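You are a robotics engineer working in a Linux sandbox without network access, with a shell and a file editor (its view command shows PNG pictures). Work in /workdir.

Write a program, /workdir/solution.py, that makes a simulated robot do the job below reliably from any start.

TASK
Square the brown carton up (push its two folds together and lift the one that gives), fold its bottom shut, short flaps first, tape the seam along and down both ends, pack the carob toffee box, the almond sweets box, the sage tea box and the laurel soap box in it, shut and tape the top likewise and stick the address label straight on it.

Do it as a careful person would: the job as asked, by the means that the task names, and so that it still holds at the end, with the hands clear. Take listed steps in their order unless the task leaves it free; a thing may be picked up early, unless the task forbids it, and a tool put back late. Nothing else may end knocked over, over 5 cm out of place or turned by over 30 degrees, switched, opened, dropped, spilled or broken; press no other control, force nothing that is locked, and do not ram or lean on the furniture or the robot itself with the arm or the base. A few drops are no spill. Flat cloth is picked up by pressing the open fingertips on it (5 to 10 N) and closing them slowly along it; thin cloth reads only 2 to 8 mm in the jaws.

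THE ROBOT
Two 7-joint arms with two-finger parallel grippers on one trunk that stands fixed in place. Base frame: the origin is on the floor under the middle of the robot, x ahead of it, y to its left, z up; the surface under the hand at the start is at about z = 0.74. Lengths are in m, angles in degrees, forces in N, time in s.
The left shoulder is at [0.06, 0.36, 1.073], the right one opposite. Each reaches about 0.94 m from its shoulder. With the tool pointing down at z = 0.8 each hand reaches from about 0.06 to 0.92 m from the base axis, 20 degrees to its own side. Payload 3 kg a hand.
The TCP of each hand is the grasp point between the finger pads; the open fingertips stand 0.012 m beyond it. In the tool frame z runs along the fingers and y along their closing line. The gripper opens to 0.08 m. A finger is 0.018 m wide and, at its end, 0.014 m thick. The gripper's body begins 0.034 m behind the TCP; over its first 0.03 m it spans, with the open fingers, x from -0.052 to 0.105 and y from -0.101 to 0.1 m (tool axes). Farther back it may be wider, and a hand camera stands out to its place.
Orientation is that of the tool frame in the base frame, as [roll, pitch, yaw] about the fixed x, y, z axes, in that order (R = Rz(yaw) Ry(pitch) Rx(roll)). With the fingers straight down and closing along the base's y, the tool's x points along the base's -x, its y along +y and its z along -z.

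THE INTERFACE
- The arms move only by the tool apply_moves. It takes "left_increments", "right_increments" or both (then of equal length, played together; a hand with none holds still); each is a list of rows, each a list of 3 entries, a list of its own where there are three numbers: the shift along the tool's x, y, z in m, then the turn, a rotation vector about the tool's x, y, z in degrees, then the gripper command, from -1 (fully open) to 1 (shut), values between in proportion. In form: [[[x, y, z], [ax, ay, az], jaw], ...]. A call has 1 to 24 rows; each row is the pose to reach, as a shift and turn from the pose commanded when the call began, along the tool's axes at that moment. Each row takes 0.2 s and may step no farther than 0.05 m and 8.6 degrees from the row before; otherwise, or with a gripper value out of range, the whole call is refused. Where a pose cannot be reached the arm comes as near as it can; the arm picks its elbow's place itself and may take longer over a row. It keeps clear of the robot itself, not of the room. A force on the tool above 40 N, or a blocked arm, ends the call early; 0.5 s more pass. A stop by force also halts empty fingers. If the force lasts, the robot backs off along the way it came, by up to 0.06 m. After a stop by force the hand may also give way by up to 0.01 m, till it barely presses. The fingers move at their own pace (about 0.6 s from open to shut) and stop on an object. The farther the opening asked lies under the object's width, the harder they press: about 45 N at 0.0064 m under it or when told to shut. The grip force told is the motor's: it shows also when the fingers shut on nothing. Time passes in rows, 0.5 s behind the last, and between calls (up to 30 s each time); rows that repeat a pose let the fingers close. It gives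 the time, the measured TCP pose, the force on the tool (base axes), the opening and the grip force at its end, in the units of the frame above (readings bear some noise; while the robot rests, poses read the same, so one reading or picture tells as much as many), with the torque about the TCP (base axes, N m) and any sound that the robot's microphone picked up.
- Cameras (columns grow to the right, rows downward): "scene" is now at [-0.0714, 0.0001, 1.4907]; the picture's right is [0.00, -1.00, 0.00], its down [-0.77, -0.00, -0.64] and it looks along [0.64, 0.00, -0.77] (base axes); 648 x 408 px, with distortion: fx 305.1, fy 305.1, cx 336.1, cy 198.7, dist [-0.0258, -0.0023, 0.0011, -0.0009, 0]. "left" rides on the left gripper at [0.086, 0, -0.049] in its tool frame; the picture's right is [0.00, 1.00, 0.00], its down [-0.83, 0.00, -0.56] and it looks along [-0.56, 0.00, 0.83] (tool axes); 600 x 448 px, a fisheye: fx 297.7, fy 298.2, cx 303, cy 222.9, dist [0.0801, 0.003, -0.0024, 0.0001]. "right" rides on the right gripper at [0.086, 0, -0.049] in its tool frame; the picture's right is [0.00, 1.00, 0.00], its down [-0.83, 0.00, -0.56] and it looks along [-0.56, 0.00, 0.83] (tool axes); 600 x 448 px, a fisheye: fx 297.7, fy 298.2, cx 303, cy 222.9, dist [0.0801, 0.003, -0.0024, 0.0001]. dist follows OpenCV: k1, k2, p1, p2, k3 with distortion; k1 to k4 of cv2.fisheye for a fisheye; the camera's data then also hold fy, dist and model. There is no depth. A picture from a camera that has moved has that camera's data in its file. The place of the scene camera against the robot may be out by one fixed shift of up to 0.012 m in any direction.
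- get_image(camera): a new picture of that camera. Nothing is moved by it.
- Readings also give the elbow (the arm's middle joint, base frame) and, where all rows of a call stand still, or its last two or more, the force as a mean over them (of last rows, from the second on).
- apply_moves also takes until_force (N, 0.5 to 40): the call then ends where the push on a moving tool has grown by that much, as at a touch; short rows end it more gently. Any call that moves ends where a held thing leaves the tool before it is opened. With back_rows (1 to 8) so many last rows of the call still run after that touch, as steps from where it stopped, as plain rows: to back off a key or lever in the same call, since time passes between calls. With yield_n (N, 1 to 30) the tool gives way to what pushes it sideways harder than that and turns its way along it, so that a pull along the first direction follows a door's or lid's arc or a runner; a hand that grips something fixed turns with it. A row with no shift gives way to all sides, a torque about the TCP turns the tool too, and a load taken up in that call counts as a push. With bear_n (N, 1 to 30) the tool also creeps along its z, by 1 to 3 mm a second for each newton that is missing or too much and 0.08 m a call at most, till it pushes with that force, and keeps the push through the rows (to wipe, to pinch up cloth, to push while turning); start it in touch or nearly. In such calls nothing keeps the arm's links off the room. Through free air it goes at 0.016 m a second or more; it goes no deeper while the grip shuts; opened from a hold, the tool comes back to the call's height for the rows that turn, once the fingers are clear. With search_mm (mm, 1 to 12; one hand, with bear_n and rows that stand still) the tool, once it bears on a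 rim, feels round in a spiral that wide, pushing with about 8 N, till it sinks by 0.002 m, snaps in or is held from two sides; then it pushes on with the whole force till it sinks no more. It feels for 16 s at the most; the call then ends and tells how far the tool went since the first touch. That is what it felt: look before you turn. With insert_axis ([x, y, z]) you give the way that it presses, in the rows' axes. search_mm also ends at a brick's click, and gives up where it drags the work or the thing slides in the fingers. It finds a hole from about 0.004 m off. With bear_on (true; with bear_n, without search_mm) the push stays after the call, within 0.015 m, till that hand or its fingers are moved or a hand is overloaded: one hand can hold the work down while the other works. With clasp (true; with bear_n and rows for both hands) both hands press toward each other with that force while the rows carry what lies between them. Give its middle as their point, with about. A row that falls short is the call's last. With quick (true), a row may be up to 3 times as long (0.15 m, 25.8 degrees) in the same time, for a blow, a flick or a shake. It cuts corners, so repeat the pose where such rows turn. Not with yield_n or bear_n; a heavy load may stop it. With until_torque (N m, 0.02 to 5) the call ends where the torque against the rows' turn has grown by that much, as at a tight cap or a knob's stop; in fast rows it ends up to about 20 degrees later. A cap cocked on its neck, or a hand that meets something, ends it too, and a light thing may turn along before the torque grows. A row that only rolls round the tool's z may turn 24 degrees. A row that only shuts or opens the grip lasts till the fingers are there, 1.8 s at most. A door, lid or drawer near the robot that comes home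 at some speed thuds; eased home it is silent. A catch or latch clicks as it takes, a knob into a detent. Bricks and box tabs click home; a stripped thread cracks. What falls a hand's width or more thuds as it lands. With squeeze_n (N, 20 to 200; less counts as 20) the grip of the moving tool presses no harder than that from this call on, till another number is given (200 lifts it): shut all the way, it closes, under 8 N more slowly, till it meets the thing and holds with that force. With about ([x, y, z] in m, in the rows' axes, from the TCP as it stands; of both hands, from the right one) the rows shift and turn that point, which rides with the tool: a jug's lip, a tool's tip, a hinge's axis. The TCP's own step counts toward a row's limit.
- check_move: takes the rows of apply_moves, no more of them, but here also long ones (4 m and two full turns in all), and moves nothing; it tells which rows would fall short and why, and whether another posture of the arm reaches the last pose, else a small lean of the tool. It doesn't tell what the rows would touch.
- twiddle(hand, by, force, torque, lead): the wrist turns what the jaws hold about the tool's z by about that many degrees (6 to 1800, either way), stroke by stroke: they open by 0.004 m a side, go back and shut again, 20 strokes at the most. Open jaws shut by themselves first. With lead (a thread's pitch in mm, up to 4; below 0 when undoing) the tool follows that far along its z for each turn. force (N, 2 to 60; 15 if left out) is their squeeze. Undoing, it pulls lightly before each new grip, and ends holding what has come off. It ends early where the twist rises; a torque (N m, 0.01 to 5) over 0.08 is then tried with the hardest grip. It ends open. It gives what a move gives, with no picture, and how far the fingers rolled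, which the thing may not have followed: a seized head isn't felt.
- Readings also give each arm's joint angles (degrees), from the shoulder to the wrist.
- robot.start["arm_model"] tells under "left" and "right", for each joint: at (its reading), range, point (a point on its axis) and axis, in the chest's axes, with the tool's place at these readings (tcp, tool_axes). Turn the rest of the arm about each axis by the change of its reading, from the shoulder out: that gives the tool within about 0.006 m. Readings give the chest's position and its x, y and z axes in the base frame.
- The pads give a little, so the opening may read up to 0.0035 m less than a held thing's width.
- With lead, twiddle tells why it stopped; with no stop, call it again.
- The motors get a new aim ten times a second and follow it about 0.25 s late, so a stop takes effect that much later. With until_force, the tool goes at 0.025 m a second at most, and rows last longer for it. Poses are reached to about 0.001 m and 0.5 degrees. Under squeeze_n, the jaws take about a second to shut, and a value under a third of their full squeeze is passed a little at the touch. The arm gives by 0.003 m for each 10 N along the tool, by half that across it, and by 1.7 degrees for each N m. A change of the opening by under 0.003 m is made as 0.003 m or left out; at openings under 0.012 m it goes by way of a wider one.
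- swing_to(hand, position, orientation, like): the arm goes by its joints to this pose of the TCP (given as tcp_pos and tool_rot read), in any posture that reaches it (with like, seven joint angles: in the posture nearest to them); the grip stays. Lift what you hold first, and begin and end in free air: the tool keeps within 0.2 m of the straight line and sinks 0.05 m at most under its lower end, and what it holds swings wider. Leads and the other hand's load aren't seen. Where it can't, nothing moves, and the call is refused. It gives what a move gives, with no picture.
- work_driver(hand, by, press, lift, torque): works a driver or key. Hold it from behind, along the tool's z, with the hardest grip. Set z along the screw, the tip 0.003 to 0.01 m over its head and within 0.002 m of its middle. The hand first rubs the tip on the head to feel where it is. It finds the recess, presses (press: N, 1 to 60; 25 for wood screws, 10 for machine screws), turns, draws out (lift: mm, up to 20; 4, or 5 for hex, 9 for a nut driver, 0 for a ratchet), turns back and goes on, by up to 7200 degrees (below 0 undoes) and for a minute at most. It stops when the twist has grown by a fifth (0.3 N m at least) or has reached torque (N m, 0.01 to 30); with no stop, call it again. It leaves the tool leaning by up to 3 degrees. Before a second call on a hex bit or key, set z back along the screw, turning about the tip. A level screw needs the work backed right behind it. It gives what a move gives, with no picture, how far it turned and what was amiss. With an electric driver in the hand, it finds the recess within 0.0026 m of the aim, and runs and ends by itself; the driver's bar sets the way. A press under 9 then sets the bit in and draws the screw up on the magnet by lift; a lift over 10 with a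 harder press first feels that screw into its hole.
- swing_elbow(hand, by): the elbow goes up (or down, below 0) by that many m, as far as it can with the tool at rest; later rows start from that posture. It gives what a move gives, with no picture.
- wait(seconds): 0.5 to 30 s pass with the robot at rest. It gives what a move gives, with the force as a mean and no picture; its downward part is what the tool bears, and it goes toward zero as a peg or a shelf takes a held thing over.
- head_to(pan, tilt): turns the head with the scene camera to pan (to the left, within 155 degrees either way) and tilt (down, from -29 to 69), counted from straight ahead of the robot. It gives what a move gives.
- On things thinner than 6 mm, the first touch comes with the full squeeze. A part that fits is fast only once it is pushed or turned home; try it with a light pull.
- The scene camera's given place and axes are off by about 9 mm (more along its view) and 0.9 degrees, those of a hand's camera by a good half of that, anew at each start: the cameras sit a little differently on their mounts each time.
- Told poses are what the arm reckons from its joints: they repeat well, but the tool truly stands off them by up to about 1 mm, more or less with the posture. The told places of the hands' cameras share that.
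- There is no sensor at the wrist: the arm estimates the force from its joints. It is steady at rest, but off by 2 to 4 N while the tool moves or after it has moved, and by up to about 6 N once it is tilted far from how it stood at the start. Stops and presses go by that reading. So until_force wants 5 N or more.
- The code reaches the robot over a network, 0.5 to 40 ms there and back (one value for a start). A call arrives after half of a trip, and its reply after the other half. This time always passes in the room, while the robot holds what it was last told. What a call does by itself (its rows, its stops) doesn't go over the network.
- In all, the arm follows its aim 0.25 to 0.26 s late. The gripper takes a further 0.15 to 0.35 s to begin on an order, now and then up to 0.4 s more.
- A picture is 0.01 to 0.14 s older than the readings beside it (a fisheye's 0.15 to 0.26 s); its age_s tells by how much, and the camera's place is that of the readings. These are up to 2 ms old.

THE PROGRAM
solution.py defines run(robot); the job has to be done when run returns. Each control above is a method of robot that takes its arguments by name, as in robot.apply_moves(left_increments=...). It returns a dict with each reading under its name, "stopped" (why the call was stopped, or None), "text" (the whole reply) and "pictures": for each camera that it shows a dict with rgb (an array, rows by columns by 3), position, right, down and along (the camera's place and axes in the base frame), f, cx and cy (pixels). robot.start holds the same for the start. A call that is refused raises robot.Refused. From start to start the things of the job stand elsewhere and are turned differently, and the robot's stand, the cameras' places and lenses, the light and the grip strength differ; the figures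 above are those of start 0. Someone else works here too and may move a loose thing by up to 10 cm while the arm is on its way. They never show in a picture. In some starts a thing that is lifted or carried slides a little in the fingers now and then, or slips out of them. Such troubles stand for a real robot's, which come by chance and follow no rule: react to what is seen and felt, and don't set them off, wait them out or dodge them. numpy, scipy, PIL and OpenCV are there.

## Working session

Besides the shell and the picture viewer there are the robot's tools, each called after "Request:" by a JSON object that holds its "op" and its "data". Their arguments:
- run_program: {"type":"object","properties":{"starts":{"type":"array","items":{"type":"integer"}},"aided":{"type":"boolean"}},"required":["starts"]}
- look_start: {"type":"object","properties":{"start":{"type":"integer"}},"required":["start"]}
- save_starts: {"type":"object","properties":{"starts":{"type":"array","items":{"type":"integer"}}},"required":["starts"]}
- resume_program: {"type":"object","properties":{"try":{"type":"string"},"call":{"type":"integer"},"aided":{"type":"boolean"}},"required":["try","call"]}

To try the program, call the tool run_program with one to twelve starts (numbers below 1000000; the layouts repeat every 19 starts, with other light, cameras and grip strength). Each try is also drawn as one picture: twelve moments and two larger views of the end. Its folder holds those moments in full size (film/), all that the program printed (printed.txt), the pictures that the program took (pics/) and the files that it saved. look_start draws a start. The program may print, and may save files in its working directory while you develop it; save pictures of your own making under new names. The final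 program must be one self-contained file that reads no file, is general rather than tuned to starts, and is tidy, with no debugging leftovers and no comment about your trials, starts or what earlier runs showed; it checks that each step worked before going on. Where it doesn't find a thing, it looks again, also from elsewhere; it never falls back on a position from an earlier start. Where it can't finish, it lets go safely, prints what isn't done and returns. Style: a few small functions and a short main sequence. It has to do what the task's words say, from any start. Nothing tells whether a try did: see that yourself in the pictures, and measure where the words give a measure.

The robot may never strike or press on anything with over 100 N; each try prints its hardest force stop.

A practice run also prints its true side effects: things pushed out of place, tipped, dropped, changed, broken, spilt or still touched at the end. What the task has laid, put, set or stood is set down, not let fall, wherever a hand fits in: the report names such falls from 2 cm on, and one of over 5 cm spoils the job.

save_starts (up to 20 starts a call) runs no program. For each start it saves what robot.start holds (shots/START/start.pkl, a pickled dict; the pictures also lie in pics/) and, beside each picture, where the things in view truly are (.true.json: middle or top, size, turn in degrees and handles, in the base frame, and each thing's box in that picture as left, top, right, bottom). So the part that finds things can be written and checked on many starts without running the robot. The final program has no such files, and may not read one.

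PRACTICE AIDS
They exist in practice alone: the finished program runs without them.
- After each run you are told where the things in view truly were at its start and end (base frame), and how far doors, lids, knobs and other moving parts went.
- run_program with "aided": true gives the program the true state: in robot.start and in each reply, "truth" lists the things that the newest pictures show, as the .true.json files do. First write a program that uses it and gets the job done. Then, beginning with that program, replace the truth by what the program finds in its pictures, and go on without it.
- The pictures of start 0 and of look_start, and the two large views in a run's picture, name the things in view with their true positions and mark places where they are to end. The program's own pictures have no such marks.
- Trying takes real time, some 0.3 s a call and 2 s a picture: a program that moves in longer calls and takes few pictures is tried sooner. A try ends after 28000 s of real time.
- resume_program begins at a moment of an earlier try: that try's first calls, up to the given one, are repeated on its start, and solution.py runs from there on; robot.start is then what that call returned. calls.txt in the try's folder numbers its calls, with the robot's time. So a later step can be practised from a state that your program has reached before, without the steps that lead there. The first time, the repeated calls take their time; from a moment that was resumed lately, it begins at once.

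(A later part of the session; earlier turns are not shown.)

View /workdir/runs/132_start162/film.png

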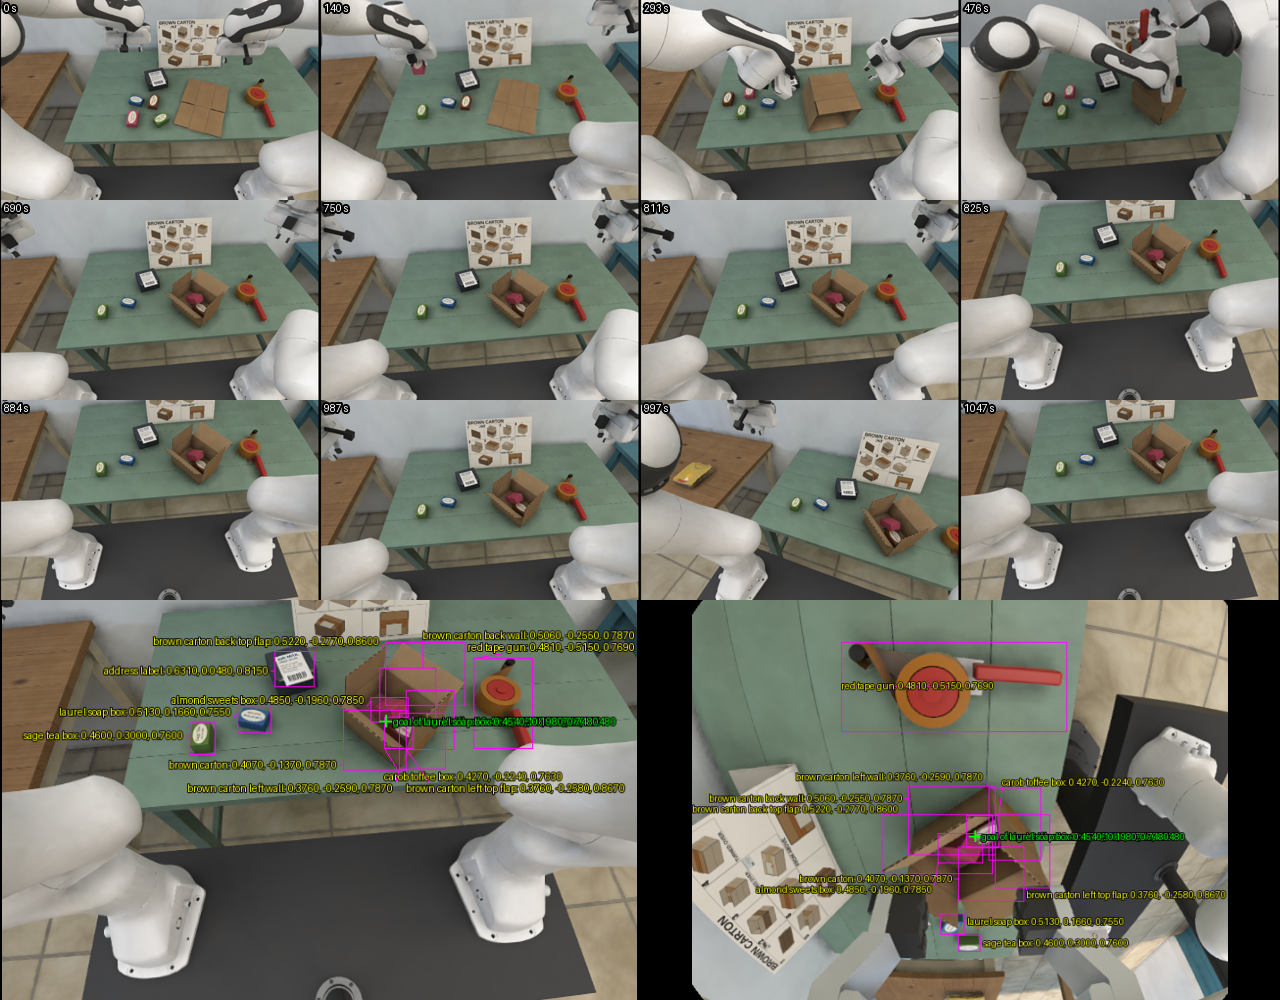

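View /workdir/runs/132_start164/film.png

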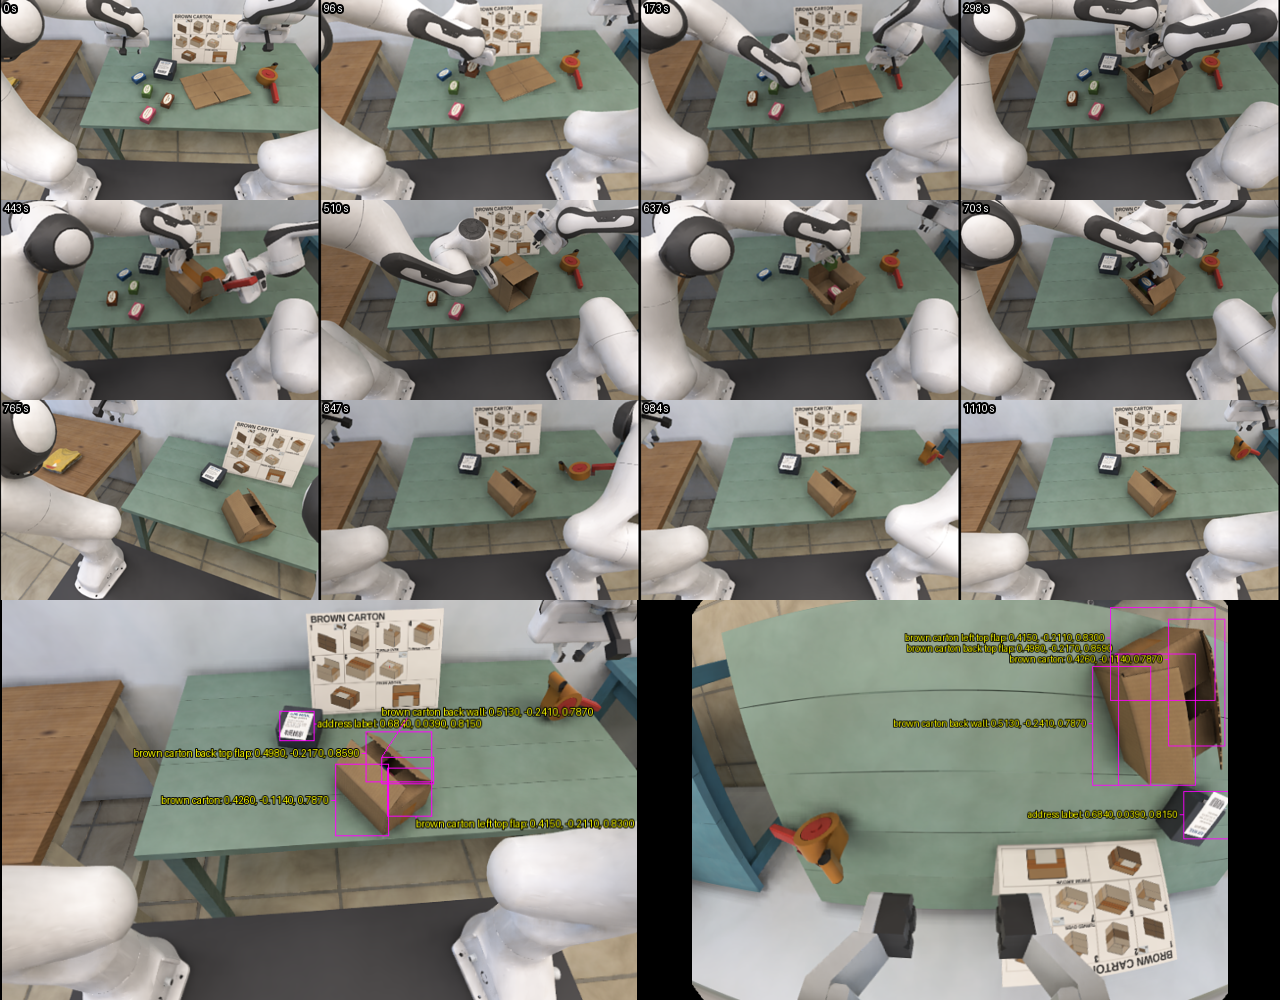

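```bash
cd /workdir; cmp solution.py tmp/final_132.py; ls runs/132_start162/pics/*.png | xargs -n1 basename | awk -F_ '$1>470 && $1<590' | sed 's/.png//' | tr '\n' ' '; echo; ls runs/132_start164/pics/*.png | xargs -n1 basename | awk -F_ '$1>570'| sed 's/.png//' | tr '\n' ' '; echo; ls runs/132_start160/pics/*.png | xargs -n1 basename | sed 's/.png//;s/_left/l/;s/_right/r/;s/_scene/s/' | tr '\n' ' '; echo; sed -n 1,45p src/sight.py; sed -n 76,150p src/job.py
```

```text
472_scene 475_scene 478_scene 481_scene 484_left 487_left 490_left 493_right 496_right 499_right 502_right 505_right 514_scene 518_scene 521_scene 524_scene 527_scene 530_left 533_left 538_left 541_right 544_right 547_right 550_right 555_right 564_scene 568_scene 571_scene 574_scene 577_scene 580_left 583_left 586_left 589_right 
582_right 585_right 588_right 594_right 602_scene 607_right 612_right 624_scene 629_right 633_right 640_right 644_right 649_right 656_right 672_scene 677_right 683_scene 688_right 694_scene 699_right 
000l 000r 000s 002l 003r 006s 010s 011s 014l 018l 021l 025l 029l 036r 039r 043r 046r 050r 059s 070l 089l 096l 100l 118l 124l 132l 138l 155l 162l 163r 164s 172l 173r 174s 180l 181r 182s 198l 199r 200s 210l 211r 212s 216l 217r 218s 228l 229r 230s 236l 237r 238s 248l 249r 250s 254l 255r 256s 264l 265r 266s 272l 273r 274s 278l 279r 280s 284l 285r 286s 291l 292r 293s 299l 300r 301s 307l 308r 309s 313l 314r 315s 323l 324r 325s 328r 334r 337r 344r 345l 346s 402l 403s 404s 414r 418l 419r 420s 429l 430r 431s 439l 440r 441s 451l 452r 453s 457l 458r 459s 463l 464r 465s 472l 481l 482r 483s 492l 501l 502r 503s 513l 522l 523r 524s 533l 542l 543r 544s 556l 557r 558s 564l 565r 566s 572l 573r 574s 582l 583r 584s 588r 594r 597r 603r 604l 605s 656l 657s 658s 668r 671l 687r 688l 689r 690s 710l 711r 712s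 713r 


BOXES = {"carob toffee box": (0.08, 0.05, 0.032), "almond sweets box": (0.08, 0.052, 0.036),
         "sage tea box": (0.07, 0.048, 0.04), "laurel soap box": (0.075, 0.05, 0.03)}
LABEL_HEIGHT, GUN_HEIGHT = 0.815, 0.769
GRID = np.stack(np.meshgrid(np.arange(0.1, 1.2, 0.005), np.arange(-1.0, 0.8, 0.005), [TABLE], indexing="ij"), -1)[:, :, 0]


def white_balance(view):
    """Gains that take a camera's colour cast away; the greenest large part of what lies before the robot is the table."""
    before = GRID[50:140:2, 50:280:2]
    colours = np.column_stack([view.sample(view.rgb[..., k], before).ravel() for k in range(3)])
    colours = colours[colours.min(1) > 20]
    ratios = colours / colours[:, 1:2]
    magenta = np.log(ratios).sum(1)
    return [0.856, 1, 0.865] / np.median(ratios[magenta < np.percentile(magenta, 25) + 0.05], 0)


def white_patches(view, z, length, width, slack, lightnesses=(0.2,)):
    """Poses of the white patches of about a size, the best match first, for each idea of how light white is."""
    for least in lightnesses:
        white = (view.light > least) & (view.mask("table") == 0)
        found = [(max(abs(a / length - 1), abs(b / width - 1)), T) for T, a, b in view.blobs(white.astype(np.uint8), z)]
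        yield from [T for off, T in sorted(found, key=lambda patch: patch[0]) if off < slack]


def find_box(view, name, slack=0.16, floor=TABLE):
    """The middle of a box's top, known by the white oval on it and the colour around that."""
    length, width, height = BOXES[name]
    ring = [[r * length * np.cos(a), r * width * np.sin(a), 0] for r in (0.48, 0.55, 0.62, 0.7) for a in np.arange(0, 6.28, 0.2)]
    for T in white_patches(view, floor + height, 0.89 * length, 0.76 * width, slack):
        votes = {other: view.sample(view.mask(other), placed(T, ring)).sum() for other in BOXES}
        if max(votes, key=votes.get) == name and votes[name] > 6:
            return T


def find_label(view, slack=0.12):
    """The middle of the label on its feeder, x toward the feeder's back."""
    for T in white_patches(view, LABEL_HEIGHT, 0.132, 0.088, slack, (0.2, 0.3, 0.4, 0.5, 0.1)):
        behind, before = (np.median(view.sample(view.light, placed(T, [[s * 0.068, y, 0] for y in (-0.02, 0, 0.02)]))) for s in (1, -1))
        if min(behind, before) < -0.3:
            return T if T[0, 0] > 0 else T @ level(0, 0, 0, 180)


def match_label(view, near):
        park_box(scene, box, np.vstack([scene.needed, around]))
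    return bool(near)


def free_box(scene, name):
    """Makes what room can be made for a hand to take a box: by pushing that, or by moving the open carton or other boxes away."""
    arms = scene.arms
    if name not in arms.blocks:
        scene.find(name)
    for _ in range(5):
        B = scene.places[name]
        if freedom(arms, name, B) > 0:
            return
        arms.withdraw()
        beside = grip_room(arms.blocks["carton"], B) if scene.shape is TOP_UP else 1
        if beside > 0.008 and (push := choose_nudge(arms, scene.table, name, B)):
            nudge_box(scene, name, push)
        elif beside < 0.1:
            slide_carton(scene, choose_aside(arms, scene.table, scene.carton, B, 0.11 if beside > 0.008 else 0.015))
        elif not clear_around(scene, name):
            return


def take_box(scene, name, goal):
    """Picks a box up with a hand that can bring it to a goal, if possible without a change of posture."""
    def picking(hand, k):
        grip = box_grips(scene.places[name])[k]
        return grasping(hand, grip, 0.078) + lifting(hand, grip, CARRY)

    def easy(ways):
        return [(hand, k, rest) for hand, k, rest in ways
                if hand in handy(arms, scene.places[name]) and arms.plan(picking(hand, k) + rest, [name, "carton"])[0] > 0]

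    arms = scene.arms
    ways = easy([(hand, k, lowering(hand, goal, CARRY)) for hand in HANDS for k in (0, 1)])
    if not ways:
        arms.withdraw()
        ways = [(hand, k, []) for hand in HANDS if arms.plan(lowering(hand, goal, CARRY), [name, "carton"], -0.1)[0] > 0 for k in (0, 1)]
        ways = easy(ways) or ways
    check(ways, f"no hand can bring the {name} to its place")
    hand, k, _ = ways[scene.at_thing(name, lambda: [picking(hand, k) + rest for hand, k, rest in ways])]
    arms.play(picking(hand, k)[:-2], squeeze_n=20)
    check(abs(arms.width(hand) - BOXES[name][1]) < 0.006, f"the {name} is not in the hand")
    scene.hold(name, hand)
    scene.homes[name] = scene.places[name]
    arms.play(picking(hand, k)[-2:])


def park_box(scene, name, needed):
    for _ in range(3):
        free_box(scene, name)
        if leeway(name, scene.places[name], needed, scene.bench) > 0.012:
            return
        scene.arms.withdraw()
        spot = choose_parking(scene.arms, scene.table, name, handy(scene.arms, scene.places[name]) or HANDS, needed, scene.bench)
        take_box(scene, name, box_grips(spot)[1])
        scene.homes[name] = spot
        put_on_table(scene)
    raise Failed(f"the {name} stays in the way")


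def loose_boxes(scene):
    """The boxes on the table, the easiest to take first."""
    return sorted(set(BOXES) & set(scene.arms.blocks), key=lambda name: -freedom(scene.arms, name, scene.places[name]))


def clear_boxes(scene, steps):
    """Parks the boxes that stand where the carton or the hands are to go."""
    needed = np.vstack([scene.needed, low_down(swept(steps)) - [0, 0, 0, 0.008]])
    for name in loose_boxes(scene):
        if clearance(needed, scene.arms.blocks[name]) < 0.012:
            insist(park_box, scene, name, needed)


def ready_boxes(scene):
```

```bash
cd /workdir && ls && cmp solution.py tmp/final_132.py && echo same && ls -d */ | head -30 && wc -l src/*.py solution.py
```

```text
__pycache__
exp
last.sh
lg.sh
mk.sh
mkfinal.sh
pics
pics.sh
runs
shots
solution.py
src
start0
tmp
same
__pycache__/
exp/
pics/
runs/
shots/
src/
start0/
tmp/
   184 src/arms.py
   146 src/camera.py
    57 src/dev.py
    68 src/devrun.py
   487 src/job.py
   358 src/layout.py
    12 src/main.py
   105 src/motion.py
   142 src/reach.py
   167 src/scene.py
   226 src/sight.py
   342 src/strokes.py
  2169 solution.py
  4463 total
```

```bash
cd /workdir && cat src/job.py
```

```text
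BOTTOM_UP, TOP_UP = partial(standing, ON_FLAPS, 0), partial(standing, ON_BOTTOM, 90)
UPRIGHT, SPLAYED, CREASED = (90, 0, 0, 0, 0), (90, -48, 0, -48, 0), (90, -46, 30, -46, 30)
HALF_SHUT, FOLDED, SHUT = (90, -46, 55, -46, 55), (90, 44, 86, 44, 86), (90, 90, 90, 90, 90)


def set_down(scene, steps, jaw, height, force):
    """Lowers what a hand holds till it stands, and lets go of it."""
    arms, hand = scene.arms, scene.holder
    check(arms.width(hand) > 0.012, f"the {scene.held} has slipped out of the hand")
    arms.play(steps[:-1])
    arms.glide(hand, CREEP, steps[-1][hand], until_force=force)
    scene.hold()
    arms.play(releasing(hand, arms.aimed[hand], jaw, height))
    arms.settle()


def put_on_table(scene):
    """Puts the held box or tape gun at its place."""
    name, hand = scene.held, scene.holder
    scene.places[name] = scene.homes[name]
    grips = box_grips(scene.places[name]) if name in BOXES else [scene.places[name] @ GRIP]
    courses = [lowering(hand, hovering(grip, -0.001), CARRY) for grip in grips]
    set_down(scene, courses[scene.arms.ready(*courses)], 0.078 if name in BOXES else 0.05, 0.9, 10)
    scene.find(name, scene.view(hand))


def let_go(scene):
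    """After a mishap the hands back off and put down what they still hold."""
    scene.arms.back_off(scene.holder)
    if scene.held in scene.homes and scene.arms.width(scene.holder) < 0.012:
        scene.hold()
    if scene.held in scene.homes:
        put_on_table(scene)
    scene.arms.withdraw()


def insist(step, scene, *given):
    """Makes a step, and makes it again after a mishap."""
    for tries in range(7):
        try:
            if tries:
                let_go(scene)
            return step(scene, *given)
        except (Failed, ArithmeticError, LookupError, ValueError, cv2.error) as trouble:
            print(trouble)
    raise GivenUp


def finish(scene):
    try:
        insist(let_go, scene)
    except GivenUp:
        print("The hands could not be cleared.")


def nudge_box(scene, name, push):
    arms = scene.arms
    hands = [hand for steps in nudges(arms, name, scene.places[name], push) for hand in starts(steps)]

    def courses():
        return [nudging(hand, scene.places[name], BOXES[name], *push) for hand in hands]

    chosen = scene.at_thing(name, courses, *BOXES)
    arms.play(courses()[chosen])
    arms.settle()
    scene.find(name, scene.view(hands[chosen]))


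def clear_around(scene, name):
    """Parks the free boxes around one that cannot be pushed free; tells whether there were any."""
    arms, around = scene.arms, np.array([[*scene.places[name][:3, 3], 0.13]])
    near = [box for box in loose_boxes(scene) if clearance(around, arms.blocks[box]) < 0 < freedom(arms, box, scene.places[box])]
    for box in near:
        park_box(scene, box, np.vstack([scene.needed, around]))
    return bool(near)


def free_box(scene, name):
    """Makes what room can be made for a hand to take a box: by pushing that, or by moving the open carton or other boxes away."""
    arms = scene.arms
    if name not in arms.blocks:
        scene.find(name)
    for _ in range(5):
        B = scene.places[name]
        if freedom(arms, name, B) > 0:
            return
        arms.withdraw()
        beside = grip_room(arms.blocks["carton"], B) if scene.shape is TOP_UP else 1
        if beside > 0.008 and (push := choose_nudge(arms, scene.table, name, B)):
            nudge_box(scene, name, push)
        elif beside < 0.1:
            slide_carton(scene, choose_aside(arms, scene.table, scene.carton, B, 0.11 if beside > 0.008 else 0.015))
        elif not clear_around(scene, name):
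            return


def take_box(scene, name, goal):
    """Picks a box up with a hand that can bring it to a goal, if possible without a change of posture."""
    def picking(hand, k):
        grip = box_grips(scene.places[name])[k]
        return grasping(hand, grip, 0.078) + lifting(hand, grip, CARRY)

    def easy(ways):
        return [(hand, k, rest) for hand, k, rest in ways
                if hand in handy(arms, scene.places[name]) and arms.plan(picking(hand, k) + rest, [name, "carton"])[0] > 0]

    arms = scene.arms
    ways = easy([(hand, k, lowering(hand, goal, CARRY)) for hand in HANDS for k in (0, 1)])
    if not ways:
        arms.withdraw()
        ways = [(hand, k, []) for hand in HANDS if arms.plan(lowering(hand, goal, CARRY), [name, "carton"], -0.1)[0] > 0 for k in (0, 1)]
        ways = easy(ways) or ways
    check(ways, f"no hand can bring the {name} to its place")
    hand, k, _ = ways[scene.at_thing(name, lambda: [picking(hand, k) + rest for hand, k, rest in ways])]
    arms.play(picking(hand, k)[:-2], squeeze_n=20)
    check(abs(arms.width(hand) - BOXES[name][1]) < 0.006, f"the {name} is not in the hand")
    scene.hold(name, hand)
    scene.homes[name] = scene.places[name]
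    arms.play(picking(hand, k)[-2:])


def park_box(scene, name, needed):
    for _ in range(3):
        free_box(scene, name)
        if leeway(name, scene.places[name], needed, scene.bench) > 0.012:
            return
        scene.arms.withdraw()
        spot = choose_parking(scene.arms, scene.table, name, handy(scene.arms, scene.places[name]) or HANDS, needed, scene.bench)
        take_box(scene, name, box_grips(spot)[1])
        scene.homes[name] = spot
        put_on_table(scene)
    raise Failed(f"the {name} stays in the way")


def loose_boxes(scene):
    """The boxes on the table, the easiest to take first."""
    return sorted(set(BOXES) & set(scene.arms.blocks), key=lambda name: -freedom(scene.arms, name, scene.places[name]))


def clear_boxes(scene, steps):
    """Parks the boxes that stand where the carton or the hands are to go."""
    needed = np.vstack([scene.needed, low_down(swept(steps)) - [0, 0, 0, 0.008]])
    for name in loose_boxes(scene):
        if clearance(needed, scene.arms.blocks[name]) < 0.012:
            insist(park_box, scene, name, needed)


def ready_boxes(scene):
    """While the carton is still flat, each box gets a place from which it can be packed."""
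    for name in loose_boxes(scene):
        insist(park_box, scene, name, scene.needed)


def work(scene, courses, *states, goal=None, play=Arms.play):
    """Goes through one of some courses on the carton, then looks whether it is in one of the states that this leads to or as it was."""
    clear_boxes(scene, courses()[0])
    steps = scene.at_carton(courses)
    before = scene.shape, scene.angles
    scene.expect(scene.carton, before, *states)
    play(scene.arms, steps)
    scene.arms.settle()
    scene.expect(scene.carton if goal is None else goal, *states, before)
    scene.look()


def look_around(scene):
    scene.balance()
    scene.survey()
    scene.calibrate()
    scene.survey()


def choose_places(scene):
    """The weaker the jaws, the farther the tape gun has to lean over to press on the last wall without prying them open."""
    arms = scene.arms
    arms.play(way("right", EASY, arms.aimed["right"], jaw=0), squeeze_n=200)
    arms.settle()
    lean = np.interp(arms.reading["right_gripper_force"], [16, 22], [78, 56])
    scene.bench, scene.lean = choose_bench(arms, scene.table, scene.places, lean)


def lay_out(scene):
    """Makes room, and drags the flat carton to where both hands can work on it."""
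    arms = scene.arms
    goal, route = choose_opening(arms, scene.table, scene.carton, scene.bench), []
    for _ in range(7):
        if len(route) < 2 or not close(scene.carton, route[0], 0.03, 10):
            route = [scene.carton] if close(scene.carton, goal, 0.012, 4) else choose_route(arms, scene.table, scene.carton, goal)
            scene.needed = needed_room(route, scene.bench)
        if len(route) == 1:
            return
        route = route[1:]
        work(scene, lambda: drags(scene.carton, route[0]), (lying, [2]), goal=route[0])
    raise Failed("the carton does not follow the hands")


def roll(arms, steps):
    """Rolls the carton over, with the hands as much closer together as it takes to feel a firm hold."""
    def squeeze():
        return (arms.force("right") - arms.force("left")) @ line / 2

    line = unit(steps[3]["right"][:3, 3] - steps[3]["left"][:3, 3])
    arms.play(steps[:3])
    rest = squeeze()
    arms.play(steps[3:4])
    closer = np.clip((13 + rest - squeeze()) / 4000, 0, 0.004) * line
    arms.play([{**step, "left": shifted(step["left"], closer), "right": shifted(step["right"], -closer)} for step in steps[3:]])


def rim(scene):
    return at_level(scene.carton, BOTTOM_RIM if scene.shape is BOTTOM_UP else TOP_RIM)


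def slide_carton(scene, goal):
    """Slides the open carton to a place and pulls it square."""
    for _ in range(4):
        if close(scene.carton, goal, 0.012, 4) and abs(scene.angles[0] - 90) < 5:
            return
        work(scene, lambda: [both(carrying, rim(scene), at_level(goal, rim(scene)[2, 3]), scene.angles[0])],
             (scene.shape, (90, *scene.angles[1:])), goal=goal, play=partial(Arms.play, squeeze_n=20))
    raise Failed("the carton does not follow the hands")


def shove(scene, goal):
    """Slides the carton to a place once its flaps are folded."""
    height = rim(scene)[2, 3] - 0.012
    work(scene, lambda: [both(shoving, at_level(scene.carton, height), at_level(goal, height))], (scene.shape, scene.angles), goal=goal, play=roll)


def shove_back(scene):
    """Brings the carton back to its place if it is far from that, or if the tape gun has no room where it is."""
    zone, fixed = taping_zone(scene.lean), fixtures(scene.arms) + [scene.arms.links["right"].column]
    for _ in range(3):
        if close(scene.carton, scene.bench, *((0.025, 8) if room_for(zone, scene.carton, fixed) > 0.004 else (0.01, 2.5))):
            return
        shove(scene, scene.bench)


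def square_up(scene):
    """Opens the flat carton into a tube and stands that bottom up."""
    def stroke():
        angle = scene.angles[0]
        if angle < 15:
            return lambda: [opening(scene.carton)], [(lying, [24]), (lying, [50])], Arms.play
        if angle < 63:
            return lambda: [overbending(scene.carton, scene.angles[0])], [(lying, [76]), (lying, [50])], Arms.play
        return lambda: standing_up(scene.carton, scene.angles[0]), [(BOTTOM_UP, UPRIGHT)], roll

    for _ in range(7):
        if scene.shape is BOTTOM_UP:
            return slide_carton(scene, scene.bench)
        courses, states, play = stroke()
        if any(scene.arms.plan(steps, ("carton", *BOXES), -0.1)[0] > 0 for steps in courses()):
            work(scene, courses, *states, play=play)
        else:
            scene.arms.withdraw()
            lay_out(scene)
    raise Failed("the carton does not stay square")


def turn_over(scene):
    for _ in range(5):
        if scene.shape is TOP_UP:
            return slide_carton(scene, scene.bench)
        quarter = int(scene.shape is on_end)
        state, goal = [((on_end, ()), scene.bench @ pose(-0.035 * X)), ((TOP_UP, UPRIGHT), scene.bench)][quarter]
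        work(scene, lambda: turning_over(scene.carton, scene.bench, quarter), state, goal=goal, play=roll)
    raise Failed("the carton does not turn over")


def splay(scene):
    work(scene, lambda: [both(splaying, rim(scene))], (scene.shape, SPLAYED))
    check(max(scene.angles[1::2]) < -30, "the long flaps do not stay out of the way")


def fold_short_flaps(scene):
    if scene.shape is BOTTOM_UP:
        work(scene, lambda: [both(creasing, rim(scene))], (scene.shape, CREASED))
    work(scene, lambda: [both(short_folding, rim(scene), 0.014 if scene.shape is BOTTOM_UP else 0.003)], (scene.shape, HALF_SHUT))
    check(min(scene.angles[2::2]) > 35 and abs(scene.angles[0] - 90) < 8, "the short flaps do not stay folded")


def fold_long_flaps(scene):
    work(scene, lambda: [long_folding(rim(scene), 96 if scene.shape is BOTTOM_UP else 91)], (scene.shape, FOLDED))
    check(min(scene.angles[1::2]) > 25, "the long flaps do not stay folded")


class Strip:
    """Leads the tape gun over the carton and feels with its roller where the walls and the top really are."""

    def __init__(self, arms, C, lean):
        self.arms, self.C, self.lean, self.grip, self.rest = arms, C, lean, GRIP, None

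    def play(self, *stages):
        for stage in stages:
            self.arms.play(taping(self.C, self.lean, self.grip)[stage])

    def roller(self):
        return placed(self.arms.aimed["right"] @ np.linalg.inv(self.grip), ROLLER)

    def senses(self):
        return np.r_[self.arms.force("right") / 1.5, np.array(self.arms.reading["right_torque"]) / 0.12, self.arms.width("right")]

    def push(self, normal):
        """The push on the roller, from force and torque; weak jaws that give way to it count as more of it."""
        normal, change = self.C[:3, :3] @ normal, self.senses() - self.rest
        each = np.r_[normal / 1.5, np.cross(self.roller() - self.arms.aimed["right"][:3, 3], normal) / 0.12]
        return change[:6] @ each / (each @ each) + 4000 * change[6]

    def feel(self, step, done, place):
        """Steps on till something is felt, and takes the roller to be at a place along that way then."""
        for _ in range(20):
            if done():
                axis = np.abs(unit(step))
                self.C = self.C @ pose(axis * (placed(np.linalg.inv(self.C), self.roller()) - place))
                return
            self.arms.play(way("right", CREEP, shifted(self.arms.aimed["right"], self.C[:3, :3] @ step)))
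        raise Failed("the tape gun does not meet the carton")

    def press(self, normal, stage):
        """Presses the roller on an end and rolls along that, then presses harder till tape is heard to come off the roll."""
        self.rest = self.senses()
        self.feel(-0.002 * normal, lambda: self.push(normal) > 6.5, 0.11 * normal)
        self.arms.heard = ""
        self.play(stage)
        if "rip" not in self.arms.heard:
            self.feel(-0.002 * normal, lambda: "rip" in self.arms.heard or self.push(normal) > 12, 0.11 * normal)
        return "rip" in self.arms.heard

    def lay(self):
        height = self.C[2, 3]
        self.play("near", "before")
        check(self.press(-X, "up"), "the tape does not stick")
        self.play("rim")
        self.feel(0.004 * Z, lambda: self.push(-X) < 3.5, 0.008)
        self.play("onto")
        self.feel(0.003 * Z, lambda: self.push(-X) < 4.5, 0.021)
        self.rest = self.senses()
        self.feel(-0.0015 * Z, lambda: self.push(Z) > 6, 0.0115)
        longer = self.C[2, 3] - height
        self.C, self.grip = hovering(self.C, -longer), pose(-longer * X) @ self.grip
        self.play("start", "along", "over")
        down = self.press(X, "down")
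        self.play("cut", "away")
        check(down, "the tape does not go down the end")

    def leave(self):
        """Takes the gun off the carton, outward first if it is beside that."""
        s, _, h = placed(np.linalg.inv(self.C), self.roller())
        out = shifted(self.arms.aimed["right"], 0.03 * np.sign(s) * (abs(s) > LONG) * self.C[:3, 0])
        if h < 0.08:
            self.arms.glide("right", SLOW, out, hovering(out, 0.1 - h))


def right_gun(scene):
    """Lays a tape gun that has fallen the right way up, where there is room to take it."""
    def look(hands):
        seen = find_gun(scene.view("right"))
        if seen is not None and close(seen, places["tape gun"], 0.1, 45):
            scene.note("tape gun", seen)

    arms, places = scene.arms, scene.places
    arms.withdraw()
    for _ in range(5):
        arms.ready(*overlooking(places["tape gun"]))
        scene.find("tape gun", scene.view("right"))
        remedy = choose_remedy(arms, scene.table, places["tape gun"])
        if not remedy:
            break
        scene.approach(lambda: [remedy(places["tape gun"])], ["tape gun"], look)
        arms.blocks.pop("tape gun")
        arms.play(remedy(places["tape gun"]), squeeze_n=20)
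        arms.settle()
        scene.find("tape gun", scene.view("right"))
    check(places["tape gun"][2, 2] > 0.5, "the tape gun cannot be laid the right way up")


def take_gun(scene):
    arms = scene.arms
    if "tape gun" not in arms.blocks or scene.places["tape gun"][2, 2] < 0.5:
        scene.find("tape gun")
    G = scene.places["tape gun"]
    if G[2, 2] < 0.5 or not close(G, scene.homes.get("tape gun", G), 0.03, 15):
        right_gun(scene)
    scene.at_thing("tape gun", lambda: [taking_gun(scene.places["tape gun"])])
    steps = taking_gun(scene.places["tape gun"])
    arms.play(steps[:-2], squeeze_n=200)
    check(0.018 < arms.width("right") < 0.026, "the tape gun is not in the hand")
    scene.hold("tape gun", "right", handle_distances(scene.view("right")))
    scene.homes.setdefault("tape gun", scene.places["tape gun"])
    arms.play(steps[-2:])
    scene.look_at_grip()


def tape(scene):
    shove_back(scene)
    take_gun(scene)
    scene.at_carton(lambda: [sum(taping(rim(scene), scene.lean).values(), [])])
    strip = Strip(scene.arms, rim(scene), scene.lean)
    try:
        strip.lay()
    finally:
        strip.leave()
    scene.expect(scene.carton, (scene.shape, SHUT), (scene.shape, FOLDED))
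    scene.arms.settle()
    scene.look()
    scene.seek("tape on the seam", partial(find_strip, C=rim(scene)), scene.view("scene"))
    scene.expect(scene.carton, (scene.shape, SHUT))


def return_gun(scene):
    if not scene.held:
        scene.find("tape gun")
        if close(scene.places["tape gun"], scene.homes["tape gun"], 0.045, 25):
            return
        take_gun(scene)
    put_on_table(scene)


def stow_gun(scene):
    """The tape gun is not needed again, so the job goes on even if it cannot be put back."""
    try:
        insist(return_gun, scene)
    except GivenUp:
        print("Not done: return gun")
        let_go(scene)


def pack_box(scene, name, end, under):
    def course():
        goal = at_level(scene.carton, max(0.8, TABLE + 0.01 + under + BOXES[name][2])) @ pose([end * 0.043, 0, 0], aim(-Z, -end * X))
        return lowering(scene.holder or "left", goal, CARRY)

    if name not in scene.arms.blocks:
        scene.find(name)
    if (np.abs(placed(np.linalg.inv(scene.carton), scene.places[name][:3, 3])[:2]) < [LONG, WIDE]).all():
        return scene.arms.blocks.pop(name)
    free_box(scene, name)
    take_box(scene, name, course()[-1]["left"])
    set_down(scene, scene.at_carton(lambda: [course()]), 0.062, CARRY, 25)


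def pack(scene):
    scene.arms.withdraw()
    scene.needed, stacks = scene.needed[:0], {1: 0, -1: 0}
    for name, end in zip(BOXES, (1, 1, -1, -1)):
        insist(pack_box, scene, name, end, stacks[end])
        stacks[end] += BOXES[name][2]


def recentre(scene):
    if not close(scene.carton, scene.bench, 0.025, 8):
        slide_carton(scene, scene.bench)


def take_label(scene):
    arms = scene.arms
    grips = label_grips(arms, scene.carton, 0.02)
    if not grips:
        shove(scene, scene.bench @ level(0, 0, 0, 6))
        grips = label_grips(arms, scene.carton, 0.005)
    check(grips, "the hands cannot bring the label to the carton")
    grip = grips[scene.at_thing("label", lambda: [peeling(scene.places["label"], grip) for grip in grips])]
    arms.play(peeling(scene.places["label"], grip), squeeze_n=20)
    scene.hold("address label", "left", grip)


def stick_label(scene):
    if not scene.held:
        take_label(scene)
    scene.arms.play(scene.at_carton(lambda: [sticking(F, scene.grip) for F in label_spots(scene.carton)]))
    scene.hold()
    scene.arms.settle()


def inspect_label(scene):
    def stuck(view):
        return next((L for L in (match_label(view, F) for F in label_spots(scene.carton)) if L is not None), None)

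    scene.look()
    check(gap(scene.seek("label", stuck, scene.view("right")), scene.carton)[1] < 6, "the label does not sit straight on the carton")


STEPS = [look_around, choose_places, lay_out, ready_boxes, square_up, splay, fold_short_flaps, fold_long_flaps, tape, return_gun,
         turn_over, splay, pack, recentre, fold_short_flaps, fold_long_flaps, tape, stow_gun, stick_label, inspect_label]
```

```bash
cd /workdir && ls runs | tail -5; ls runs/132* | head -30; for s in 160 162 164; do d=$(ls -d runs/132*/*$s* 2>/dev/null | head -1); echo == $d; cat $d/printed.txt; done
```

```text
132_start164
132_start165
132_start167
132_start168
132_start170
runs/132_start157:
calls.txt
film
film.png
pics
printed.txt
solution.py

runs/132_start158:
calls.txt
film
film.png
pics
printed.txt
solution.py

runs/132_start159:
calls.txt
film
film.png
pics
printed.txt
solution.py

runs/132_start160:
calls.txt
film
film.png
pics
printed.txt
==
==
==cat: /printed.txt: No such file or directory
cat: /printed.txt: No such file or directory
cat: /printed.txt: No such file or directory
```

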